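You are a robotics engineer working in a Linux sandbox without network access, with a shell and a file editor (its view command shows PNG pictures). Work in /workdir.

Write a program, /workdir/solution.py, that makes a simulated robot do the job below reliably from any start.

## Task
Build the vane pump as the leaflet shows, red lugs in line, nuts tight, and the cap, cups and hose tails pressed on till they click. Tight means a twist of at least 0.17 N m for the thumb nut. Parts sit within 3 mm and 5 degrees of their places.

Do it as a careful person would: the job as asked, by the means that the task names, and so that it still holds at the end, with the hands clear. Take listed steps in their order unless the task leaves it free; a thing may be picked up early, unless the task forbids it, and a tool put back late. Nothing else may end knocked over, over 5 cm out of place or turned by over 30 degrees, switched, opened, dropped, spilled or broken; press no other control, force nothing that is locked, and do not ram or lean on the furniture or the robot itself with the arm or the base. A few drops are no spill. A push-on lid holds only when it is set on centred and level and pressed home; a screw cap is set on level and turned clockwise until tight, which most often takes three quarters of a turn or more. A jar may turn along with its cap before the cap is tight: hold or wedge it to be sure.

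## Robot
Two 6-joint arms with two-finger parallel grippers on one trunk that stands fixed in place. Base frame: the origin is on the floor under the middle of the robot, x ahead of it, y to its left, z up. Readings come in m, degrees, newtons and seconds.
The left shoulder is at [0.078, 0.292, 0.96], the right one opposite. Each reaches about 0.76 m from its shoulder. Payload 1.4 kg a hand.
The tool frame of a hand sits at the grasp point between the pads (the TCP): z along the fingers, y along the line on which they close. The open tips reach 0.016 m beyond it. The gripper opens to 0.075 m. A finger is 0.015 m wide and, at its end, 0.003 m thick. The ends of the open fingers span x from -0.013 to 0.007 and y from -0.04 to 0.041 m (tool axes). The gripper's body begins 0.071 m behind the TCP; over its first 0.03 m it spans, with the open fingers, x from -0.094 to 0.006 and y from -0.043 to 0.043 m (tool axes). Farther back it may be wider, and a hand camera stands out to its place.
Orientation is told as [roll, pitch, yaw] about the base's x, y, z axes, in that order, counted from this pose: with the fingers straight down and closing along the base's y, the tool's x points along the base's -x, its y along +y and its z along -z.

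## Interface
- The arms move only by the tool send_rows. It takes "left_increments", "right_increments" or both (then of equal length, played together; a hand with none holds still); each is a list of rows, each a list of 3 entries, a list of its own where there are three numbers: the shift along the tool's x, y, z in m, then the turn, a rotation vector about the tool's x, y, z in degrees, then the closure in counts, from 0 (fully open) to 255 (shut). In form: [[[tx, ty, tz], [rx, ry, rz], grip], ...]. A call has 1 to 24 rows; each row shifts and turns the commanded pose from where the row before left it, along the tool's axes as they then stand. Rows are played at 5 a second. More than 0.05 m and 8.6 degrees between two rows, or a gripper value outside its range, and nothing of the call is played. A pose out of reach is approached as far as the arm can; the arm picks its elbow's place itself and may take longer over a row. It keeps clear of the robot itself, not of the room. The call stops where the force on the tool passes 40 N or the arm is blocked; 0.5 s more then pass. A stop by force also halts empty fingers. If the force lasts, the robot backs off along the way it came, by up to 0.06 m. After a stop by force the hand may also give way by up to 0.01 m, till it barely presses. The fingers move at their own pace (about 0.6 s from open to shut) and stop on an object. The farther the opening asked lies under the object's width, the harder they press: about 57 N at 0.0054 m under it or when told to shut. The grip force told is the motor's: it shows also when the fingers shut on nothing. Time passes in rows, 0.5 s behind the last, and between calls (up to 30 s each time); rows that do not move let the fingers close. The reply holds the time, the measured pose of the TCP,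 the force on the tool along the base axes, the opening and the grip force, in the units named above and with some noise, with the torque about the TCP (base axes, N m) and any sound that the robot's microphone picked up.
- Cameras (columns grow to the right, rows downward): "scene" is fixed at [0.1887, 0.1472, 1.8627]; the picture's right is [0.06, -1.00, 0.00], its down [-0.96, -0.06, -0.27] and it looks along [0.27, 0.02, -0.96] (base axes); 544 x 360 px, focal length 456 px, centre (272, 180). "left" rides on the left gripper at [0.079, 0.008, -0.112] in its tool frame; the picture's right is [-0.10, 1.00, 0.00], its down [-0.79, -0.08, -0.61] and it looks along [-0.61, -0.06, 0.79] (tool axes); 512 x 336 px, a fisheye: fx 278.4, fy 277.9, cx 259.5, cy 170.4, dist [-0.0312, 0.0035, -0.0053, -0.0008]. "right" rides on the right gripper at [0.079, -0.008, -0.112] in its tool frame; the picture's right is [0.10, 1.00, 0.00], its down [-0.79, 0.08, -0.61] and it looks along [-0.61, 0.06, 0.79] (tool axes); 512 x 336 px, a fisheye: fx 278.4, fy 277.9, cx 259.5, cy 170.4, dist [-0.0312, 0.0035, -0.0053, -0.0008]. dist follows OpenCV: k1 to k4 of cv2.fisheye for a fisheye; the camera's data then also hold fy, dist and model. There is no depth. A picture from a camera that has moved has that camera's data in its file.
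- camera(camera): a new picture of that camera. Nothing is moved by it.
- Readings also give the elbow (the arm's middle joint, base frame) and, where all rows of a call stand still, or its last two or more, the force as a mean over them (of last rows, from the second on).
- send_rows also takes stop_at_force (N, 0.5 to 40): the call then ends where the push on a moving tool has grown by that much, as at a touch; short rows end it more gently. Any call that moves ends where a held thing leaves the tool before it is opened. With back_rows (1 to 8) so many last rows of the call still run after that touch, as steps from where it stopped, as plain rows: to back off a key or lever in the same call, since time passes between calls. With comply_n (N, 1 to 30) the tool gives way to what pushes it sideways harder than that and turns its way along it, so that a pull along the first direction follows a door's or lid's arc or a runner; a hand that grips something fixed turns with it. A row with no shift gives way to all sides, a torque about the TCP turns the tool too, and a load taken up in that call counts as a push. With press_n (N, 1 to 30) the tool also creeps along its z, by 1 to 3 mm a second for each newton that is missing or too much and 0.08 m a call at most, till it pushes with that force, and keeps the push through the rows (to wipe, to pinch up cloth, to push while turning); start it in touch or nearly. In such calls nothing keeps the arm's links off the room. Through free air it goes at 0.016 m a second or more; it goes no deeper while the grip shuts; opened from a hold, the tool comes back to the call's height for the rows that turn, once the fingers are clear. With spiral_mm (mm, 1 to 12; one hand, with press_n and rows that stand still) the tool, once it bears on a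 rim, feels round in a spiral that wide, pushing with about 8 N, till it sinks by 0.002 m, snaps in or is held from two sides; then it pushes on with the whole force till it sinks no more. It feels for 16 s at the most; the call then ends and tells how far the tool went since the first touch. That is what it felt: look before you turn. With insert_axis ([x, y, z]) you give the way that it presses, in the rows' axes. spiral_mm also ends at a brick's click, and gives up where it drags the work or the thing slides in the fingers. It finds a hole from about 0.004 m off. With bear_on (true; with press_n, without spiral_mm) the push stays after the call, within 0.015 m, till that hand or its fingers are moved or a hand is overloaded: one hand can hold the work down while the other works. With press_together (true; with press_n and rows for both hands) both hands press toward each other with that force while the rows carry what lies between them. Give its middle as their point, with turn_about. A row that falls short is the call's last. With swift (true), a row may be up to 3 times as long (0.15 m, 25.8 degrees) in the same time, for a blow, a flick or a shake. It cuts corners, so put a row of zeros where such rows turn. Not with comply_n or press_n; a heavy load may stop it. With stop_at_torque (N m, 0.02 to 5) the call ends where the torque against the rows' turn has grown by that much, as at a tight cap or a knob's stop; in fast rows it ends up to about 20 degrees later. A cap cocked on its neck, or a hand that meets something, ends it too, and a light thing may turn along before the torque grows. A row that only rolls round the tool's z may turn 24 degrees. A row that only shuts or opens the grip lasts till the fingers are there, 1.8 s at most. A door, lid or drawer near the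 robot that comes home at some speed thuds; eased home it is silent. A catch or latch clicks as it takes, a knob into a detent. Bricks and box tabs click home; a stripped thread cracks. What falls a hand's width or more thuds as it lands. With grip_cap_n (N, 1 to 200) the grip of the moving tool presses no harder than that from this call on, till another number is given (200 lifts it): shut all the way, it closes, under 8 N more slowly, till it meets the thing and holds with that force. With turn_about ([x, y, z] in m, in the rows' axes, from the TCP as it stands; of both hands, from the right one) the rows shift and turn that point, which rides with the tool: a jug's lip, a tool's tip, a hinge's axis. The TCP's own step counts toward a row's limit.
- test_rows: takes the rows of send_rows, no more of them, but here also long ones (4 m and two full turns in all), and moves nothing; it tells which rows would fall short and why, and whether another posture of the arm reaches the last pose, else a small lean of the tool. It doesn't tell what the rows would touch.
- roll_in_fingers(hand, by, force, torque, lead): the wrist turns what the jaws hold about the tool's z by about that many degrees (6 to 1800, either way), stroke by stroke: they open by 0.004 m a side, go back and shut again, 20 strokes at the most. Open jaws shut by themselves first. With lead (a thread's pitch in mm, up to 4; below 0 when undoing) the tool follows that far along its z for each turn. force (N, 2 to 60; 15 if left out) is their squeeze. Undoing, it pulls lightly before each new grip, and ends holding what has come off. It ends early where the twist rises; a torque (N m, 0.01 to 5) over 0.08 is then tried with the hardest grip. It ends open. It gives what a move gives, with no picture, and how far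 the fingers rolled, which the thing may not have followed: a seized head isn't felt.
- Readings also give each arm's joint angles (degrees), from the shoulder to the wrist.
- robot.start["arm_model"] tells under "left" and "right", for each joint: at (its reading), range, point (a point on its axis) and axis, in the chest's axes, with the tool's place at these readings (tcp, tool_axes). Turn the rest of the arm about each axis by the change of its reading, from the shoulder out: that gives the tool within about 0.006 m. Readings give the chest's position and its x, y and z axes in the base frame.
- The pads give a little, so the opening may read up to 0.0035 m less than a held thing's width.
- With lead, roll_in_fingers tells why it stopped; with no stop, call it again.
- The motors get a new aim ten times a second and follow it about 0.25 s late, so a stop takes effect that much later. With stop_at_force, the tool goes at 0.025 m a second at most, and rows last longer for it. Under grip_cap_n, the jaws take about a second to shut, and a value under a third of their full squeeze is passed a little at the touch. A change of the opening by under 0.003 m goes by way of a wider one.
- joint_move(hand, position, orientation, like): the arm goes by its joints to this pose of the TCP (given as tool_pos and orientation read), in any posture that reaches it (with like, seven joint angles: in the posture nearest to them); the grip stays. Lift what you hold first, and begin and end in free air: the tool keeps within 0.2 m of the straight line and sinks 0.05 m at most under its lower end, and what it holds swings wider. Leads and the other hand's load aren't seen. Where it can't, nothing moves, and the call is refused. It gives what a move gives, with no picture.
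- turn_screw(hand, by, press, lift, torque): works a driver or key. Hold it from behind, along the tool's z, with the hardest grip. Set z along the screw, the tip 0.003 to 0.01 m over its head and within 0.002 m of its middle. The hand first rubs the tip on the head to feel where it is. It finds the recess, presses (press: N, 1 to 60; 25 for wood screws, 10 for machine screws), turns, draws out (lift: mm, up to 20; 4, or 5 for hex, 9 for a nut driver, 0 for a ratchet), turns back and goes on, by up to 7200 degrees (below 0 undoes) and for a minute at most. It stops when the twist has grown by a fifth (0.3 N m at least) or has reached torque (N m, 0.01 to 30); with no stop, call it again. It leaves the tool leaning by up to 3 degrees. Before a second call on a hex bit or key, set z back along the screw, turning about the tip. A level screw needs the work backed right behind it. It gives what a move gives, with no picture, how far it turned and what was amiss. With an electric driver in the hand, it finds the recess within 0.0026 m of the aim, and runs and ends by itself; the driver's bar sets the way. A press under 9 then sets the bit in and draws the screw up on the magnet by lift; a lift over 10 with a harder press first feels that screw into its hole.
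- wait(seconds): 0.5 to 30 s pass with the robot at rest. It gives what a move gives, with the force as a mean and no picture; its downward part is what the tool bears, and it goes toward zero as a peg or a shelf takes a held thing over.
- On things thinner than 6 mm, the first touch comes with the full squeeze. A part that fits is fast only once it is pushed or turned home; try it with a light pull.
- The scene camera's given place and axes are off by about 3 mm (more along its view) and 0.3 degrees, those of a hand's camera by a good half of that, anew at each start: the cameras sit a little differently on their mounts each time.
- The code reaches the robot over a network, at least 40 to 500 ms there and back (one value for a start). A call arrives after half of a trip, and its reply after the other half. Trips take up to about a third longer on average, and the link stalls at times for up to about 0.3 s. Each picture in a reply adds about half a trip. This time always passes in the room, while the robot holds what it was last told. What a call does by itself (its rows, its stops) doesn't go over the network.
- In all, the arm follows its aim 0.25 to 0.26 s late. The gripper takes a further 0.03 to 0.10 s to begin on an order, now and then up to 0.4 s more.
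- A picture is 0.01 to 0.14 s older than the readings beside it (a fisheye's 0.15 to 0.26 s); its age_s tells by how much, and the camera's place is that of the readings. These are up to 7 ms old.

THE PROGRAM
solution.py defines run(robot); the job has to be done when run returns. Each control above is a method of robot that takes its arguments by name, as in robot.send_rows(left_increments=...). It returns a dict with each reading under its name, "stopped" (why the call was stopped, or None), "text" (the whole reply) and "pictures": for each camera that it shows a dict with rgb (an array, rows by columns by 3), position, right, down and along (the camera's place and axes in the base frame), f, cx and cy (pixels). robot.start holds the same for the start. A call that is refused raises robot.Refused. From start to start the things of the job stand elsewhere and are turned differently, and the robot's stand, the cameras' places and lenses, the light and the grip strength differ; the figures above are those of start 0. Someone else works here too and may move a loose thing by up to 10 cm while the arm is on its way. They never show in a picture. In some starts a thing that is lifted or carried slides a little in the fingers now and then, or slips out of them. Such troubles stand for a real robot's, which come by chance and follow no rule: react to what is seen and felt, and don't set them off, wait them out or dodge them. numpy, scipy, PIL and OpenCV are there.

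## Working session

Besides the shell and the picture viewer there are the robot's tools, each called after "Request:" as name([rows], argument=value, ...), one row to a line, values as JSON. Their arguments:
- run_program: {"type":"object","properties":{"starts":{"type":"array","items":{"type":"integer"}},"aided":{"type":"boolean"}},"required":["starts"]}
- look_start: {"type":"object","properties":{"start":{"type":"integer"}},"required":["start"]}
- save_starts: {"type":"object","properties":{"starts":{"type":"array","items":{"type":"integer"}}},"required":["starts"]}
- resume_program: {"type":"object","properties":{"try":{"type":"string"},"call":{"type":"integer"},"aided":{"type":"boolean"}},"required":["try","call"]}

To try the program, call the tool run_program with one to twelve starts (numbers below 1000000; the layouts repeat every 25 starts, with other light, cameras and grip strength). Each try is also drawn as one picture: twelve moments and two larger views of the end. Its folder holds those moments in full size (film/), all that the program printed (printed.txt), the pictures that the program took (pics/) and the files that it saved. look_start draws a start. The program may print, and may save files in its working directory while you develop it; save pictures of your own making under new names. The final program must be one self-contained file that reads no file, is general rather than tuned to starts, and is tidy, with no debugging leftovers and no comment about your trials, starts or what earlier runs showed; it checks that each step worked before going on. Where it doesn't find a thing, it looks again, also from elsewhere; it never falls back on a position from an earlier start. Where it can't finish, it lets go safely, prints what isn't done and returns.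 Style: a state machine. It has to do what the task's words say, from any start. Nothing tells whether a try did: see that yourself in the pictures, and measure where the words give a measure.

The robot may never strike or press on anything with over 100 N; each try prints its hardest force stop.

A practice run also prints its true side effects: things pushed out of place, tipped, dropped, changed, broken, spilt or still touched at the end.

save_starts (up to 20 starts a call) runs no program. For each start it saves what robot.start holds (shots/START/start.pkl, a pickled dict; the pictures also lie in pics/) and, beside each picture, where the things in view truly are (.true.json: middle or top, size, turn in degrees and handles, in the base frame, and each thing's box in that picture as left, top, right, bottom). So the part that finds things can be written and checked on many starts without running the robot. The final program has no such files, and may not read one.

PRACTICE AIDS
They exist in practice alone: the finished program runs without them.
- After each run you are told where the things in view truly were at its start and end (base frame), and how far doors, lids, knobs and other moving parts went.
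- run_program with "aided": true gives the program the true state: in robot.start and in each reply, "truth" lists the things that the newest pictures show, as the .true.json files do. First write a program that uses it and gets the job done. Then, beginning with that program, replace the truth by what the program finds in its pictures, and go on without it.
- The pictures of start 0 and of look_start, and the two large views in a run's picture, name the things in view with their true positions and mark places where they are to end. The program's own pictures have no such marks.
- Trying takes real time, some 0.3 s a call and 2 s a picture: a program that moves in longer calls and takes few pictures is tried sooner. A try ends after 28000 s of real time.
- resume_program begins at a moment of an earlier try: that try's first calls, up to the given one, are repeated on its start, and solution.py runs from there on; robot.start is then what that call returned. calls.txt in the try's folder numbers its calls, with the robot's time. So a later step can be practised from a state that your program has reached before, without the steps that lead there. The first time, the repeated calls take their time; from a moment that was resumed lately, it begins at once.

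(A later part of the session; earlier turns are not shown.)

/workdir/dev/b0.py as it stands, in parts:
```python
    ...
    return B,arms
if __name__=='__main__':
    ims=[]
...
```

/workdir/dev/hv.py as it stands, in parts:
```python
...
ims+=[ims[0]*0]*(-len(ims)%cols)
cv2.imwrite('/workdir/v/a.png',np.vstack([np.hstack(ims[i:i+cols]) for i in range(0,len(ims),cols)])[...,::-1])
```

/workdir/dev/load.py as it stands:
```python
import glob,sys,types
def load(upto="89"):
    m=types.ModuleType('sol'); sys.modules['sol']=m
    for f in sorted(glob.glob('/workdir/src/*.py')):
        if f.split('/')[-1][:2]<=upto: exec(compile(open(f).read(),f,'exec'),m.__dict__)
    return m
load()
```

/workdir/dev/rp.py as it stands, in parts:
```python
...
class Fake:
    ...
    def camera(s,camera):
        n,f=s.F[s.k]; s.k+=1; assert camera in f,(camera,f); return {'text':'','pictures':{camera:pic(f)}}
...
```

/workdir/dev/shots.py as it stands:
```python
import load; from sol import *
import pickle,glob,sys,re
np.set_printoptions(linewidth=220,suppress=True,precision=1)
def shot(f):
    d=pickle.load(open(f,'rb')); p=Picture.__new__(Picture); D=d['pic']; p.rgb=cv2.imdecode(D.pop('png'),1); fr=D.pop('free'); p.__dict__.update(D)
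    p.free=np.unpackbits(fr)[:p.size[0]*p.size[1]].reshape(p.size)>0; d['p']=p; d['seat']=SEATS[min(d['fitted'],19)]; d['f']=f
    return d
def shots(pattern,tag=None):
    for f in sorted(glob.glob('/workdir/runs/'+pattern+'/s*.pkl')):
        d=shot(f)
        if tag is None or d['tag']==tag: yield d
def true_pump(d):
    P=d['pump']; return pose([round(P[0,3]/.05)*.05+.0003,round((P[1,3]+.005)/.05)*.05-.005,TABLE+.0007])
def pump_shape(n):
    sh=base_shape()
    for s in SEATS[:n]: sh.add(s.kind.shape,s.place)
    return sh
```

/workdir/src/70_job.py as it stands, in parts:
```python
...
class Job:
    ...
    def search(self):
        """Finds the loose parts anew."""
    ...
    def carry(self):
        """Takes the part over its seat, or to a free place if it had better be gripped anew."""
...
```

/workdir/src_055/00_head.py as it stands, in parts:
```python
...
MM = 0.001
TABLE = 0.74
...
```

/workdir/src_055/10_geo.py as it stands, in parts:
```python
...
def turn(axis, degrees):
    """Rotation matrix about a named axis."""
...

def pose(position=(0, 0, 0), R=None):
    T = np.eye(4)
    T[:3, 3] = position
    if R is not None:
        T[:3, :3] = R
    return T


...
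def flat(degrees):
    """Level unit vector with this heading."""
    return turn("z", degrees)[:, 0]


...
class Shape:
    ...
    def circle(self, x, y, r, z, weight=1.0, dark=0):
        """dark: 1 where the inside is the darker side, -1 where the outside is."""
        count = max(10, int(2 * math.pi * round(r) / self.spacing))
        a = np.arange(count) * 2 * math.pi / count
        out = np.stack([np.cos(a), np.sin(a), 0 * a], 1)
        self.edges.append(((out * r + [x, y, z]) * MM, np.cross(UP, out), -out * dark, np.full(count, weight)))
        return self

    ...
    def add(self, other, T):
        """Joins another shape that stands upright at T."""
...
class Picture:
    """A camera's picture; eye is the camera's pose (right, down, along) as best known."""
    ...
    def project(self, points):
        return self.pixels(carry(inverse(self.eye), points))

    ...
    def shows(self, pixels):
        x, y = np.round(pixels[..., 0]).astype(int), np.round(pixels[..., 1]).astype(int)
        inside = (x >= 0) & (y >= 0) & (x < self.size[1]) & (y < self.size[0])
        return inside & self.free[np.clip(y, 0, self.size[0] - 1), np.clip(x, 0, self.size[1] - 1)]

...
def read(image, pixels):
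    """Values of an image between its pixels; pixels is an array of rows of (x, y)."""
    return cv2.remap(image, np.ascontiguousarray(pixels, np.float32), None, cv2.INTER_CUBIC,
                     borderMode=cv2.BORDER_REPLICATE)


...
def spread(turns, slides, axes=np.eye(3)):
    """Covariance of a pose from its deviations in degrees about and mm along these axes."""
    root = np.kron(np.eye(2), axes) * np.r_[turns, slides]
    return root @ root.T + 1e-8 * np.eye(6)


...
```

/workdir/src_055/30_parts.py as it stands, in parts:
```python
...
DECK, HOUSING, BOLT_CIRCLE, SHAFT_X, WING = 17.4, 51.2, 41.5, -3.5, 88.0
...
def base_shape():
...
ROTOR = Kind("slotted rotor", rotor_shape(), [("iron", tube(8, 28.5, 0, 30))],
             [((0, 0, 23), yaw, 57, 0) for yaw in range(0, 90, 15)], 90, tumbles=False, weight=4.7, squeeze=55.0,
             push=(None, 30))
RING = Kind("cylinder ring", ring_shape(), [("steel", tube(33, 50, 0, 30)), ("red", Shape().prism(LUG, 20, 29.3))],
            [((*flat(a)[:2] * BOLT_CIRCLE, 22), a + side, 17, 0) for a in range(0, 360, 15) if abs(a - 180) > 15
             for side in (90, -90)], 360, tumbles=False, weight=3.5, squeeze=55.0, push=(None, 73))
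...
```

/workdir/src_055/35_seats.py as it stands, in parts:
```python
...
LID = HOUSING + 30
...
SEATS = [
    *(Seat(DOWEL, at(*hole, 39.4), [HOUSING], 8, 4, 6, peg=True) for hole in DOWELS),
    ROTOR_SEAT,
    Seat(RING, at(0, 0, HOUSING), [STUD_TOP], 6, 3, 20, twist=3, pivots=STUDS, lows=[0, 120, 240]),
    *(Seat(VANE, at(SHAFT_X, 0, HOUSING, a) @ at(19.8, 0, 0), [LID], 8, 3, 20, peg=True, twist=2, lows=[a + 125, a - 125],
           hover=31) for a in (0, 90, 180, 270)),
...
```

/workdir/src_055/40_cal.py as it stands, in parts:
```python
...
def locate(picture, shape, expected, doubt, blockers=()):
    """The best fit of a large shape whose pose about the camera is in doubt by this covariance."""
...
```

View /workdir/runs/055_start200/film.png

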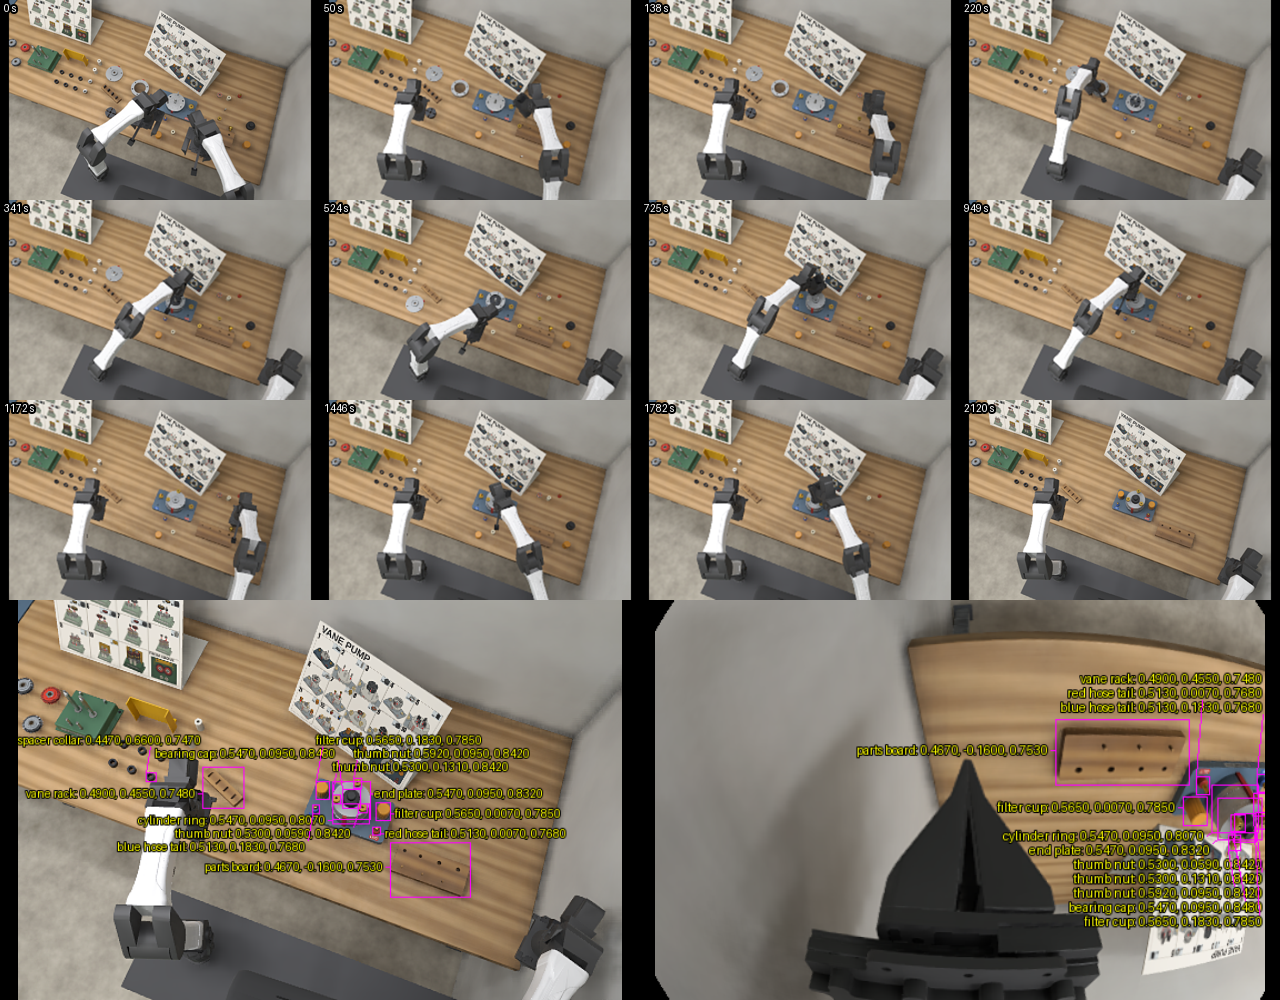

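```bash
cd /workdir/dev; cat > fv.py <<'E'
"""python fv.py RUN : dowel and vane stages from the pictures of a final-build run"""
import load; from sol import *
import glob, json, sys, re
PUMP={0:(.55,.095),1:(.55,.045),2:(.5,.095),3:(.45,-.055),4:(.55,-.055),5:(.45,-.055),7:(.5,-.005),8:(.45,-.005),16:(.55,-.055),19:(.5,.095),21:(.45,.045),23:(.5,-.005),
      10:(.45,.095),11:(.45,.095),12:(.5,.095),13:(.45,.095),14:(.5,-.005),15:(.45,-.055),17:(.5,-.005),18:(.45,-.055),20:(.5,-.005),22:(.55,.095),24:(.45,.095)}
def shape_at(k):
    s=base_shape()
    for seat in SEATS[:k]: s.add(seat.kind.shape,seat.place)
    return s
STAGE={3:shape_at(3),8:shape_at(8)}
rows=[]
for d in sorted(glob.glob(f'/workdir/runs/{sys.argv[1]}_*')):
    st=int(d.split('start')[-1]); P=pose([*PUMP[st%25],TABLE]); c=carry(P,[-.0035,0,.081]); L=[]
    for f in sorted(glob.glob(d+'/pics/*t.json'),key=lambda f:int(re.search(r'(\d+)_\w+\.json',f)[1])):
        n=int(re.search(r'(\d+)_\w+\.json',f)[1]); j=json.load(open(f))
        if n<40 or n>420 or math.dist(j['position'],c)>.23: continue
        j['rgb']=cv2.imread(f[:-4]+'png')[...,::-1]; p=Picture(j)
        if not p.shows(p.project(c)): continue
        L.append((n,p))
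    out=[]
    for k,part in ((3,ROTOR),(8,RING)):
        good=[]
        for n,p in L:
            if k==3 and n>200: break
            ring=carry(P,np.array([flat(a)*.019+[-.0035,0,.081] for a in range(0,360,20)]))
            if np.median(read(p.rgb,p.project(ring)[None]).max(-1))>115: continue
            fit=locate(p,STAGE[k],P,spread([3]*3,[8]*3))
            ring=carry(fit.pose,np.array([flat(a)*.021+[-.0035,0,.081] for a in range(0,360,20)])); rim=carry(fit.pose,np.array([flat(a)*.04+[0,0,.081] for a in range(10,360,20)]))
            dark=np.percentile(read(p.rgb,p.project(ring)[None]).max(-1),80)<0.7*np.median(read(p.rgb,p.project(rim)[None]).max(-1))
            if fit.support>.55 and dark: good.append((n,p,fit))
            if k==3 and good: break
        if not good: out.append(np.zeros((260,260,3),np.uint8)); continue
        n,p,fit=good[-1]; m=carry(fit.pose,[0,0,.081 if k==8 else .065]); u=p.project(m); r=int((50 if k==8 else 62)*.278/math.dist(m,p.eye[:3,3]))
        im=cv2.resize(cv2.getRectSubPix(p.rgb,(2*r,2*r),(float(u[0]),float(u[1]))),(260,260),interpolation=cv2.INTER_CUBIC); im=np.uint8(255*(im/255.)**.6)
        cv2.putText(im,f'{st} call {n}',(4,16),0,.5,(255,255,0),1); out.append(im)
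    rows+=out
rows+=[rows[0]*0]*(-len(rows)%6)
cv2.imwrite('/workdir/v/a.png',np.vstack([np.hstack(rows[i:i+6]) for i in range(0,len(rows),6)])[...,::-1])
E
time python fv.py 055
```

```text
real	3m59.663s
user	3m31.133s
sys	0m1.258s
```

View /workdir/v/a.png

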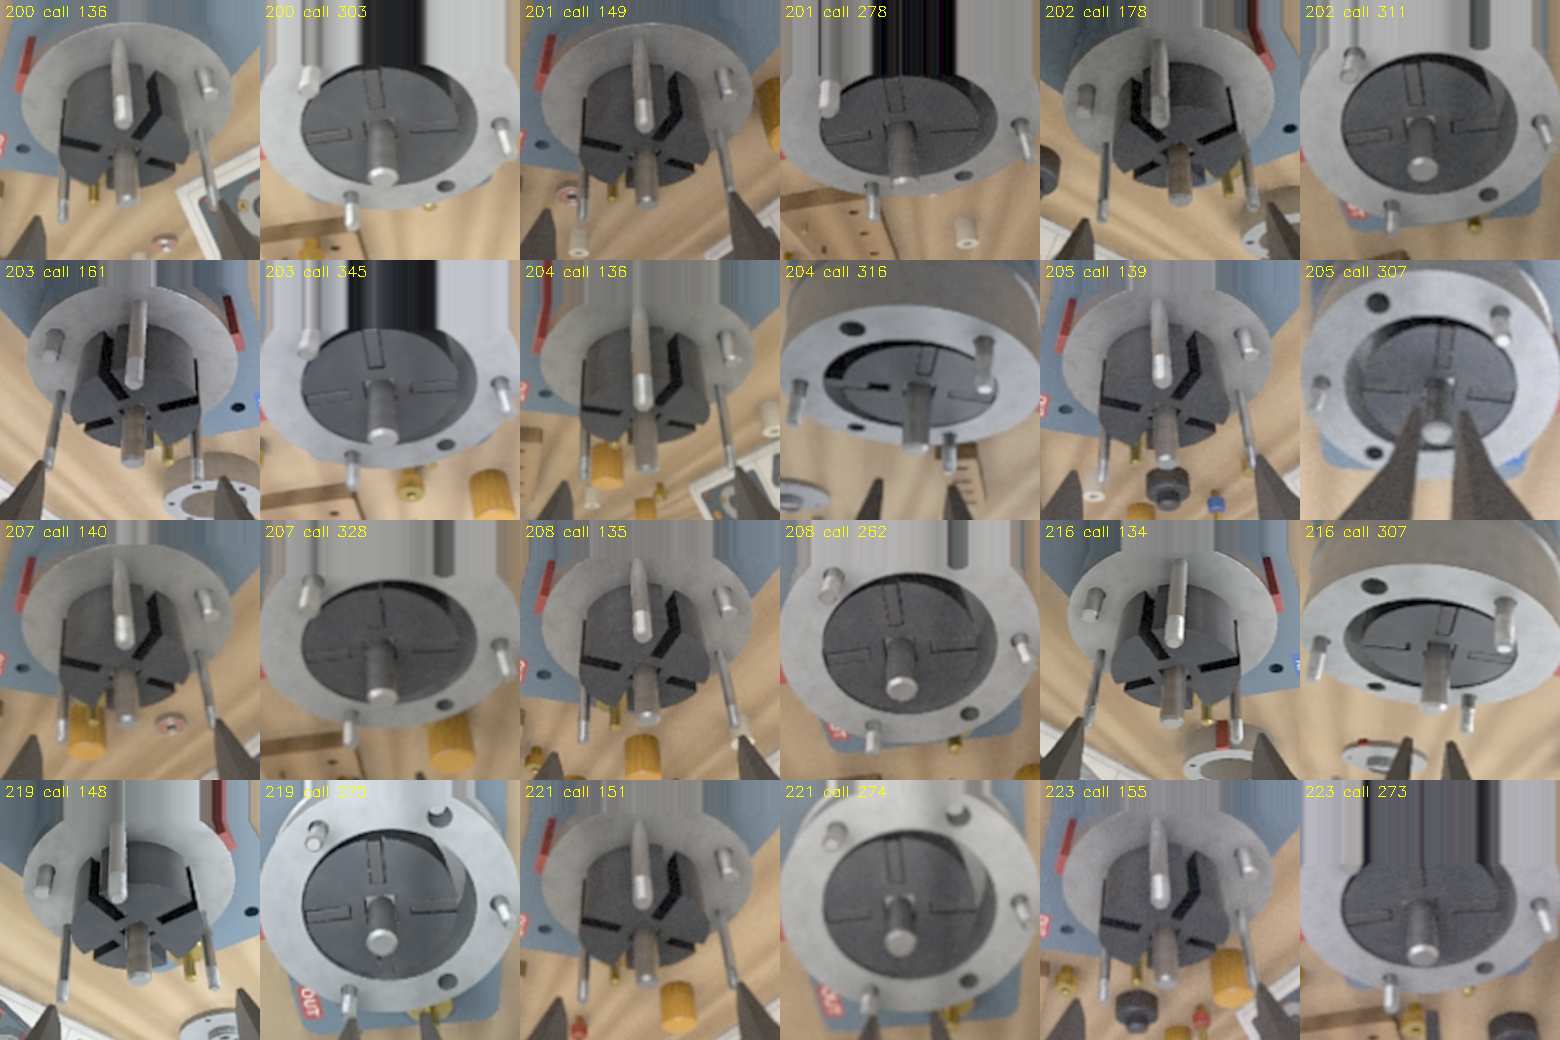

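```bash
cd /workdir/dev; cat > fs.py <<'E'
"""python fs.py DIR a b cols : pictures of a final-build run between two calls"""
import glob,sys,re,cv2,numpy as np
d,a,b,cols=sys.argv[1],int(sys.argv[2]),int(sys.argv[3]),int(sys.argv[4]); sc=float(sys.argv[5]); ims=[]
for f in sorted(glob.glob(f'/workdir/runs/{d}/pics/*t.png'),key=lambda f:int(re.search(r'(\d+)_\w+\.png',f)[1])):
    n=int(re.search(r'(\d+)_\w+\.png',f)[1])
    if a<=n<=b:
        im=cv2.resize(cv2.imread(f)[:260,100:420],None,fx=sc,fy=sc,interpolation=cv2.INTER_CUBIC); im=np.uint8(255*(im/255.)**.7); cv2.putText(im,f.split('/')[-1][:-4],(4,16),0,.5,(0,255,255),1); ims.append(im)
ims+=[ims[0]*0]*(-len(ims)%cols); print(len(ims))
cv2.imwrite('/workdir/v/a.png',np.vstack([np.hstack(ims[i:i+cols]) for i in range(0,len(ims),cols)]))
E
python fs.py 055_start204 165 320 7 0.68
```

```text
28
```

View /workdir/v/a.png

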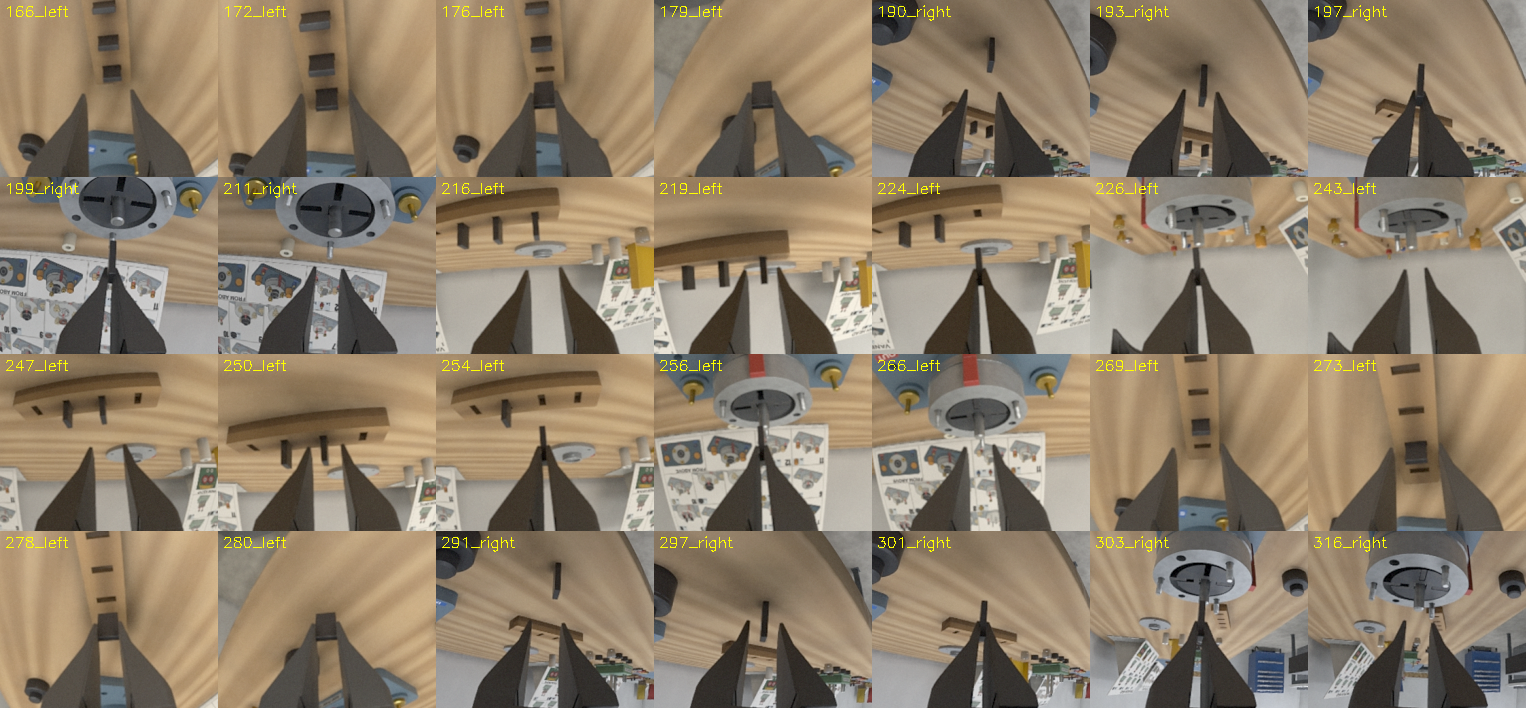

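```bash
cd /workdir/dev; cat > fr.py <<'E'
"""rectified top views of the rotor"""
import load; from sol import *
import glob, json, sys, re
def shape_at(k):
    s=base_shape()
    for seat in SEATS[:k]: s.add(seat.kind.shape,seat.place)
    return s
S=shape_at(4)
def pic(f):
    j=json.load(open(f+'.json')); j['rgb']=cv2.imread(f+'.png')[...,::-1]; return Picture(j)
def top(p,T,tag,sc=5):
    g=np.mgrid[-38:38:1/sc,-38:38:1/sc]; pts=np.stack([-g[0]+SHAFT_X,-g[1],0*g[0]+LID-0.5],-1)*MM
    im=read(p.rgb,p.project(carry(T,pts))); im=np.uint8(255*(im/255.)**.6)
    for r in (11.1,14.4):
        for a in range(0,360,90):
            for s in (-1,1):
                q=turn('z',a)@[r,4.5*s,0]; cv2.circle(im,(int((38-q[1])*sc),int((38-q[0])*sc)),2,(0,255,0) if r<12 else (255,0,0),-1)
    cv2.putText(im,tag,(4,16),0,.5,(255,255,0),1); return im
if __name__=='__main__':
    ims=[]
    for n in ('211_right','226_left','243_left','266_left','303_right','316_right'):
        p=pic('/workdir/runs/055_start204/pics/'+n); fit=locate(p,S,pose([.55,-.055,TABLE]),spread([3]*3,[8]*3)); ims.append(top(p,fit.pose,n+' %.2f'%fit.support))
    cv2.imwrite('/workdir/v/a.png',np.vstack([np.hstack(ims[:3]),np.hstack(ims[3:])])[...,::-1])
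E
python fr.py; cat vn.py; grep -n "vane" ../runs/054_start110/log.txt | head -3; awk '/^## 4 /{f=1} /^## 5 /{f=0} f' ../runs/054_start141/log.txt | grep -E "## |goal|way|try|sink|release|slid" | cut -c1-170
```

```text
from shots import *
import collections
for d in sorted(glob.glob('/workdir/runs/%s_*'%sys.argv[1])):
    rot=None; V={}
    for f in sorted(glob.glob(d+'/s*.pkl')):
        s=pickle.load(open(f,'rb'))
        if not 4<=s['fitted']<=8: continue
        for t in s['truth']:
            if t['name']=='slotted rotor': rot=t
        for t in s['truth']:
            if t['name']=='carbon vane' and rot and t['tilt']<8:
                r=(np.array(t['centre'])-rot['centre'])*1e3
                if math.hypot(*r[:2])<32 and abs(r[2])<3: V[round(heading(r)/90)%4]=(math.hypot(*r[:2]),t['tilt'])
    print(d[-11:],'rotor yaw',rot and rot['yaw'],[('%d: %.1f/%d'%(k,*V[k])) for k in sorted(V)])
156:## 4 carbon vane left [2.8 0.7 2.1 0. ] [-21.  28. 118.  24.  84. -29.] at [371.6 418.8 762.5] rest 0 
189:## 5 carbon vane left [4.5 0.7 3.7 0. ] [-26.  30. 114.  26.  84. -33.] at [378.8 450.2 762.4] rest 0 
221:## 6 carbon vane left [3.3 0.9 2.4 0. ] [-33.  29. 117.  18.  76. -41.] at [385.5 481.5 762.4] rest 0 
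## 4 carbon vane left [9.3 0.2 inf 0. ] [ 22.  29. 116.  29.  83. -49.] at [377.9 184.7 762.6] rest 0 
   goal lift 0.0 False [ 9. inf] slide 0.9
## 4 carbon vane right [5.  0.3 4.7 0. ] [ 46.  38. 107.   7.  91.   3.] at [372.8  22.7 754.5] rest 0 
   goal lift 15.3 True [5.1 5.1] slide 0.3
   way ['1.4@27', '2.2@-83'] [ 28.  58.  40.  55. 105.  27.]
   try (0, 0) [-3.2 -0.5  0.4] [ 1.9  0.6 -3.4] [  0.7  -2.5 -13.1  -0.2   0.1  -0.6]
   release [ 0.7 -2.5 16.9 -0.2  0.1 -0.6] h 17.1
   slid 0.4 [ 0.3 -3.1 14.8  0.7 -0.3  0.1] [-5.5 -3.3  0.8]
```

View /workdir/v/a.png

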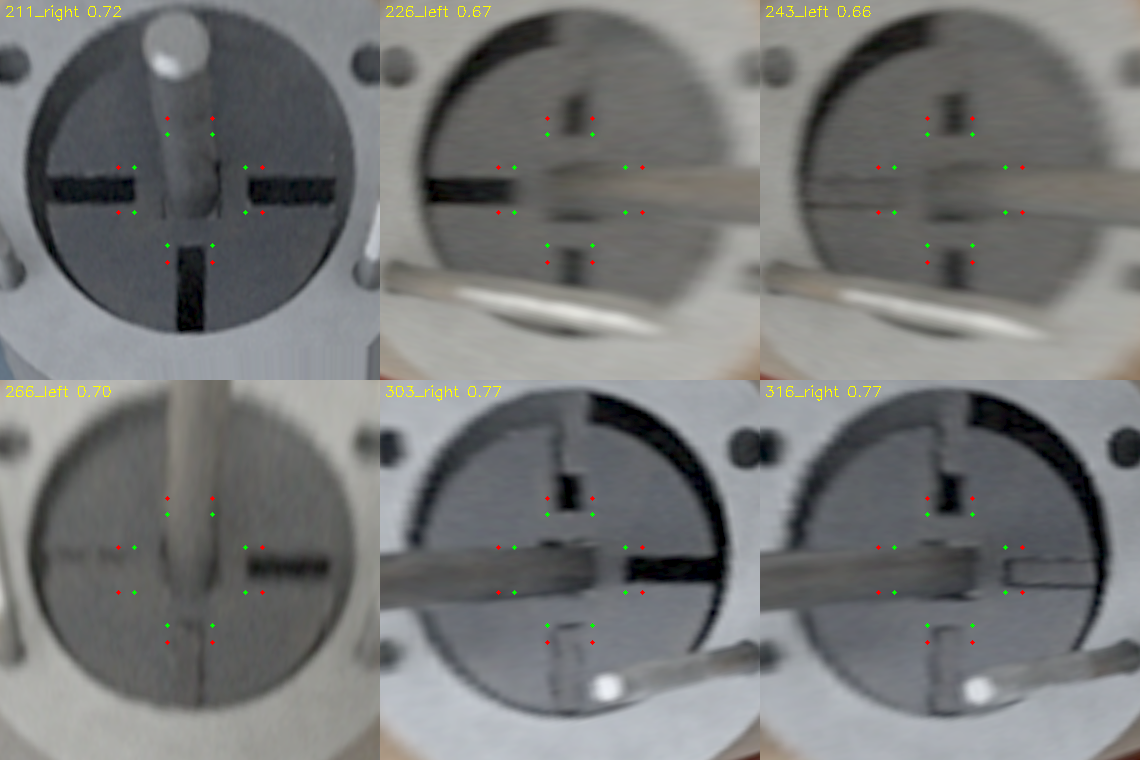

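```bash
cd /workdir; sed -n 197,212p runs/055_start204/calls.txt; cat > solution.py <<'E'
import numpy as np
def show(robot, tag, r=None):
    for cam in ("right", "scene"):
        x = robot.camera(camera=cam)
        for t in x.get("truth", []):
            if t["name"] in ("carbon vane", "slotted rotor") and abs(t["centre"][1] + 0.055) < 0.04:
                print(tag, cam, {k: v for k, v in t.items() if k not in ("box", "handles")})
    print(tag, x["right_tool_pos"], x["right_orientation"], x["right_wrist_force"], x["right_gripper_width"], x["right_joint angles"])
def run(robot):
    show(robot, "here")
E
```

```text
197 353.6 s send_rows
198 355.5 s send_rows
199 357.2 s send_rows
200 359.0 s send_rows
201 361.1 s send_rows
202 362.4 s send_rows
203 363.7 s send_rows
204 365.6 s send_rows
205 367.4 s send_rows
206 369.1 s send_rows
207 372.0 s send_rows
208 373.1 s send_rows
209 374.2 s send_rows
210 376.5 s send_rows
211 376.7 s camera
212 378.5 s joint_move
```

```bash
cd /workdir; sed -n 168,232p runs/055_start204/calls.txt | awk '{printf "%s:%s(%.1f) ", $1, substr($4,1,4), $2-p; p=$2}'; echo; ls runs/055_start204/pics | grep png | sort -n | tr '\n' ' ' | cut -c1-1500; echo; grep -n camera runs/055_start204/calls.txt | cut -d: -f1 | head -75 | tr '\n' ' '
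```

```text
168:send(300.9) 169:came(0.2) 170:send(3.9) 171:came(0.2) 172:send(3.1) 173:send(1.3) 174:send(1.3) 175:send(2.0) 176:send(1.7) 177:send(1.7) 178:send(3.0) 179:send(0.8) 180:send(1.1) 181:send(2.4) 182:came(0.2) 183:join(2.4) 184:send(3.3) 185:send(5.1) 186:came(0.2) 187:send(1.6) 188:send(1.7) 189:came(0.1) 190:send(1.2) 191:send(2.0) 192:send(2.1) 193:came(0.2) 194:send(5.5) 195:came(0.2) 196:send(2.9) 197:send(1.3) 198:send(1.9) 199:send(1.7) 200:send(1.8) 201:send(2.1) 202:send(1.3) 203:send(1.3) 204:send(1.9) 205:send(1.8) 206:send(1.7) 207:send(2.9) 208:send(1.1) 209:send(1.1) 210:send(2.3) 211:came(0.2) 212:join(1.8) 213:send(4.6) 214:came(0.1) 215:send(1.5) 216:send(1.7) 217:came(0.2) 218:send(1.0) 219:send(2.0) 220:send(2.2) 221:came(0.2) 222:send(4.5) 223:came(0.2) 224:send(2.7) 225:send(1.9) 226:send(1.7) 227:send(1.8) 228:send(2.9) 229:send(0.9) 230:send(1.1) 231:send(2.3) 232:came(0.2) 
000_left.png 000_right.png 000_scene.png 005_left.png 007_left.png 009_left.png 012_left.png 014_left.png 016_left.png 020_right.png 023_right.png 025_right.png 027_right.png 030_right.png 032_right.png 035_right.png 037_right.png 040_right.png 045_left.png 047_left.png 050_left.png 054_right.png 058_right.png 063_right.png 065_right.png 080_right.png 084_right.png 090_right.png 095_right.png 097_right.png 107_right.png 112_left.png 116_left.png 120_left.png 123_left.png 136_left.png 141_left.png 145_left.png 150_left.png 152_left.png 162_left.png 166_left.png 172_left.png 176_left.png 179_left.png 190_right.png 193_right.png 197_right.png 199_right.png 211_right.png 216_left.png 219_left.png 224_left.png 226_left.png 243_left.png 247_left.png 250_left.png 254_left.png 256_left.png 266_left.png 269_left.png 273_left.png 278_left.png 280_left.png 291_right.png 297_right.png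 301_right.png 303_right.png 316_right.png 321_left.png 325_left.png 333_left.png 335_left.png 337_left.png 340_left.png 342_left.png 344_left.png 347_right.png 349_right.png 351_right.png 353_right.png 355_right.png 357_right.png 361_left.png 365_left.png 369_left.png 371_left.png 382_right.png 386_right.png 392_right.png 394_right.png 407_right.png 410_right.png 414_right.png 419_right.png 422_right.png 504_right.png 507_right.png 510_right.png 515_right.png 517_right.png 573_right.png 576_right.png 580_right.png 584_right.png 586_right.png 659_right.png 663_right.png 666_right.png 670_right.png 672_right.

4 6 8 10 12 14 17 19 21 23 25 27 29 31 33 37 39 41 44 47 51 53 65 69 74 78 80 89 93 96 100 102 114 118 122 126 128 137 140 146 150 152 162 165 169 171 182 186 189 193 195 211 214 217 221 223 232 235 239 243 245 255 261 265 267 279 283 287 295 297 299 301 303 305 308 
```

```bash
cd /workdir; cat >> solution.py <<'E'
    robot.send_rows(right_increments=[[[0, 0, 0], [0, 0, 0], 200]])
    show(robot, "opened")
    robot.wait(seconds=1)
    show(robot, "later")
E
```

```text
(no output)
```

Request:
resume_program(try="055_start204", call=179, aided=true)

```text
start 204: the program crashed; ended at 321 s after 2 calls; force stops 0; side effects: vp vane3 is still touched; picture: runs/056_start204/film.png
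truly, at the start (base frame, m): slotted rotor middle [0.355, 0.185, 0.755], turned -174.0 degrees; cylinder ring middle [0.639, 0.183, 0.755], turned -111.0 degrees; end plate middle [0.668, 0.337, 0.75], turned 171.0 degrees; carbon vane middle [0.466, 0.271, 0.763], turned 17.0 degrees; carbon vane middle [0.475, 0.241, 0.763], turned 17.0 degrees; carbon vane middle [0.485, 0.21, 0.763], turned 17.0 degrees; carbon vane middle [0.494, 0.18, 0.763], turned 17.0 degrees; dowel pin middle [0.429, -0.139, 0.754], turned 84.0 degrees; ball bearing middle [0.35, -0.341, 0.744], turned 58.0 degrees; felt filter middle [0.62, -0.394, 0.753], turned -137.0 degrees; felt filter middle [0.703, -0.12, 0.753], turned -61.0 degrees; thumb nut middle [0.365, -0.273, 0.752], turned -146.0 degrees; thumb nut middle [0.402, -0.186, 0.752], turned -33.0 degrees; thumb nut middle [0.705, -0.347, 0.752], turned 47.0 degrees; blue hose tail middle [0.498, -0.474, 0.75], turned 5.0 degrees; red hose tail middle [0.455, -0.461, 0.761], turned -93.0 degrees
truly, at the end (base frame, m): slotted rotor middle [0.547, -0.055, 0.807], turned 180.0 degrees; cylinder ring middle [0.547, -0.055, 0.807], turned -90.0 degrees; end plate middle [0.668, 0.337, 0.75], turned 171.0 degrees; carbon vane middle [0.465, 0.271, 0.763], turned 17.0 degrees; carbon vane middle [0.475, 0.241, 0.763], turned 17.0 degrees; carbon vane middle [0.484, 0.21, 0.763], turned 17.0 degrees; dowel pin middle [0.571, -0.019, 0.794], turned 132.0 degrees; ball bearing middle [0.35, -0.341, 0.744], turned 58.0 degrees; felt filter middle [0.62, -0.394, 0.753], turned -137.0 degrees; felt filter middle [0.703, -0.12, 0.753], turned -61.0 degrees; thumb nut middle [0.365, -0.273, 0.752], turned -146.0 degrees; thumb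 nut middle [0.402, -0.186, 0.752], turned -33.0 degrees; thumb nut middle [0.705, -0.347, 0.752], turned 47.0 degrees; blue hose tail middle [0.498, -0.474, 0.75], turned 5.0 degrees; red hose tail middle [0.455, -0.461, 0.761], turned -93.0 degrees; bearing cap middle [0.395, 0.007, 0.757], turned -143.0 degrees
here right {'name': 'slotted rotor', 'centre': [0.547, -0.055, 0.807], 'size': [0.057, 0.057, 0.03], 'yaw': 180.0, 'tilt': 0, 'foot_top_z': [0.792, 0.822]}
here scene {'name': 'slotted rotor', 'centre': [0.547, -0.055, 0.807], 'size': [0.057, 0.057, 0.03], 'yaw': 180.0, 'tilt': 0, 'foot_top_z': [0.792, 0.822]}
Traceback (most recent call last):
  File "solution.py", line 10, in run
    show(robot, "here")
    ~~~~^^^^^^^^^^^^^^^
  File "solution.py", line 8, in show
    print(tag, x["right_tool_pos"], x["right_orientation"], x["right_wrist_force"], x["right_gripper_width"], x["right_joint angles"])
               ~^^^^^^^^^^^^^^^^^^
KeyError: 'right_tool_pos'
```

```bash
cd /workdir && cp final_055.py solution.py && wc -l src/*.py final_055.py && ls runs/056_start204 runs/056_start204/pics 2>/dev/null | head -30
```

```text
    20 src/00_head.py
   432 src/10_geo.py
   387 src/20_arm.py
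   188 src/30_parts.py
    38 src/35_seats.py
    96 src/40_cal.py
    74 src/45_find.py
   289 src/47_things.py
   299 src/50_plan.py
   391 src/60_hand.py
   441 src/70_job.py
    47 src/90_dbg.py
  2597 final_055.py
  5299 total
runs/056_start204:
calls.txt
film
film.png
pics
printed.txt
solution.py

runs/056_start204/pics:
210_right.json
210_right.png
211_scene.json
211_scene.png
```

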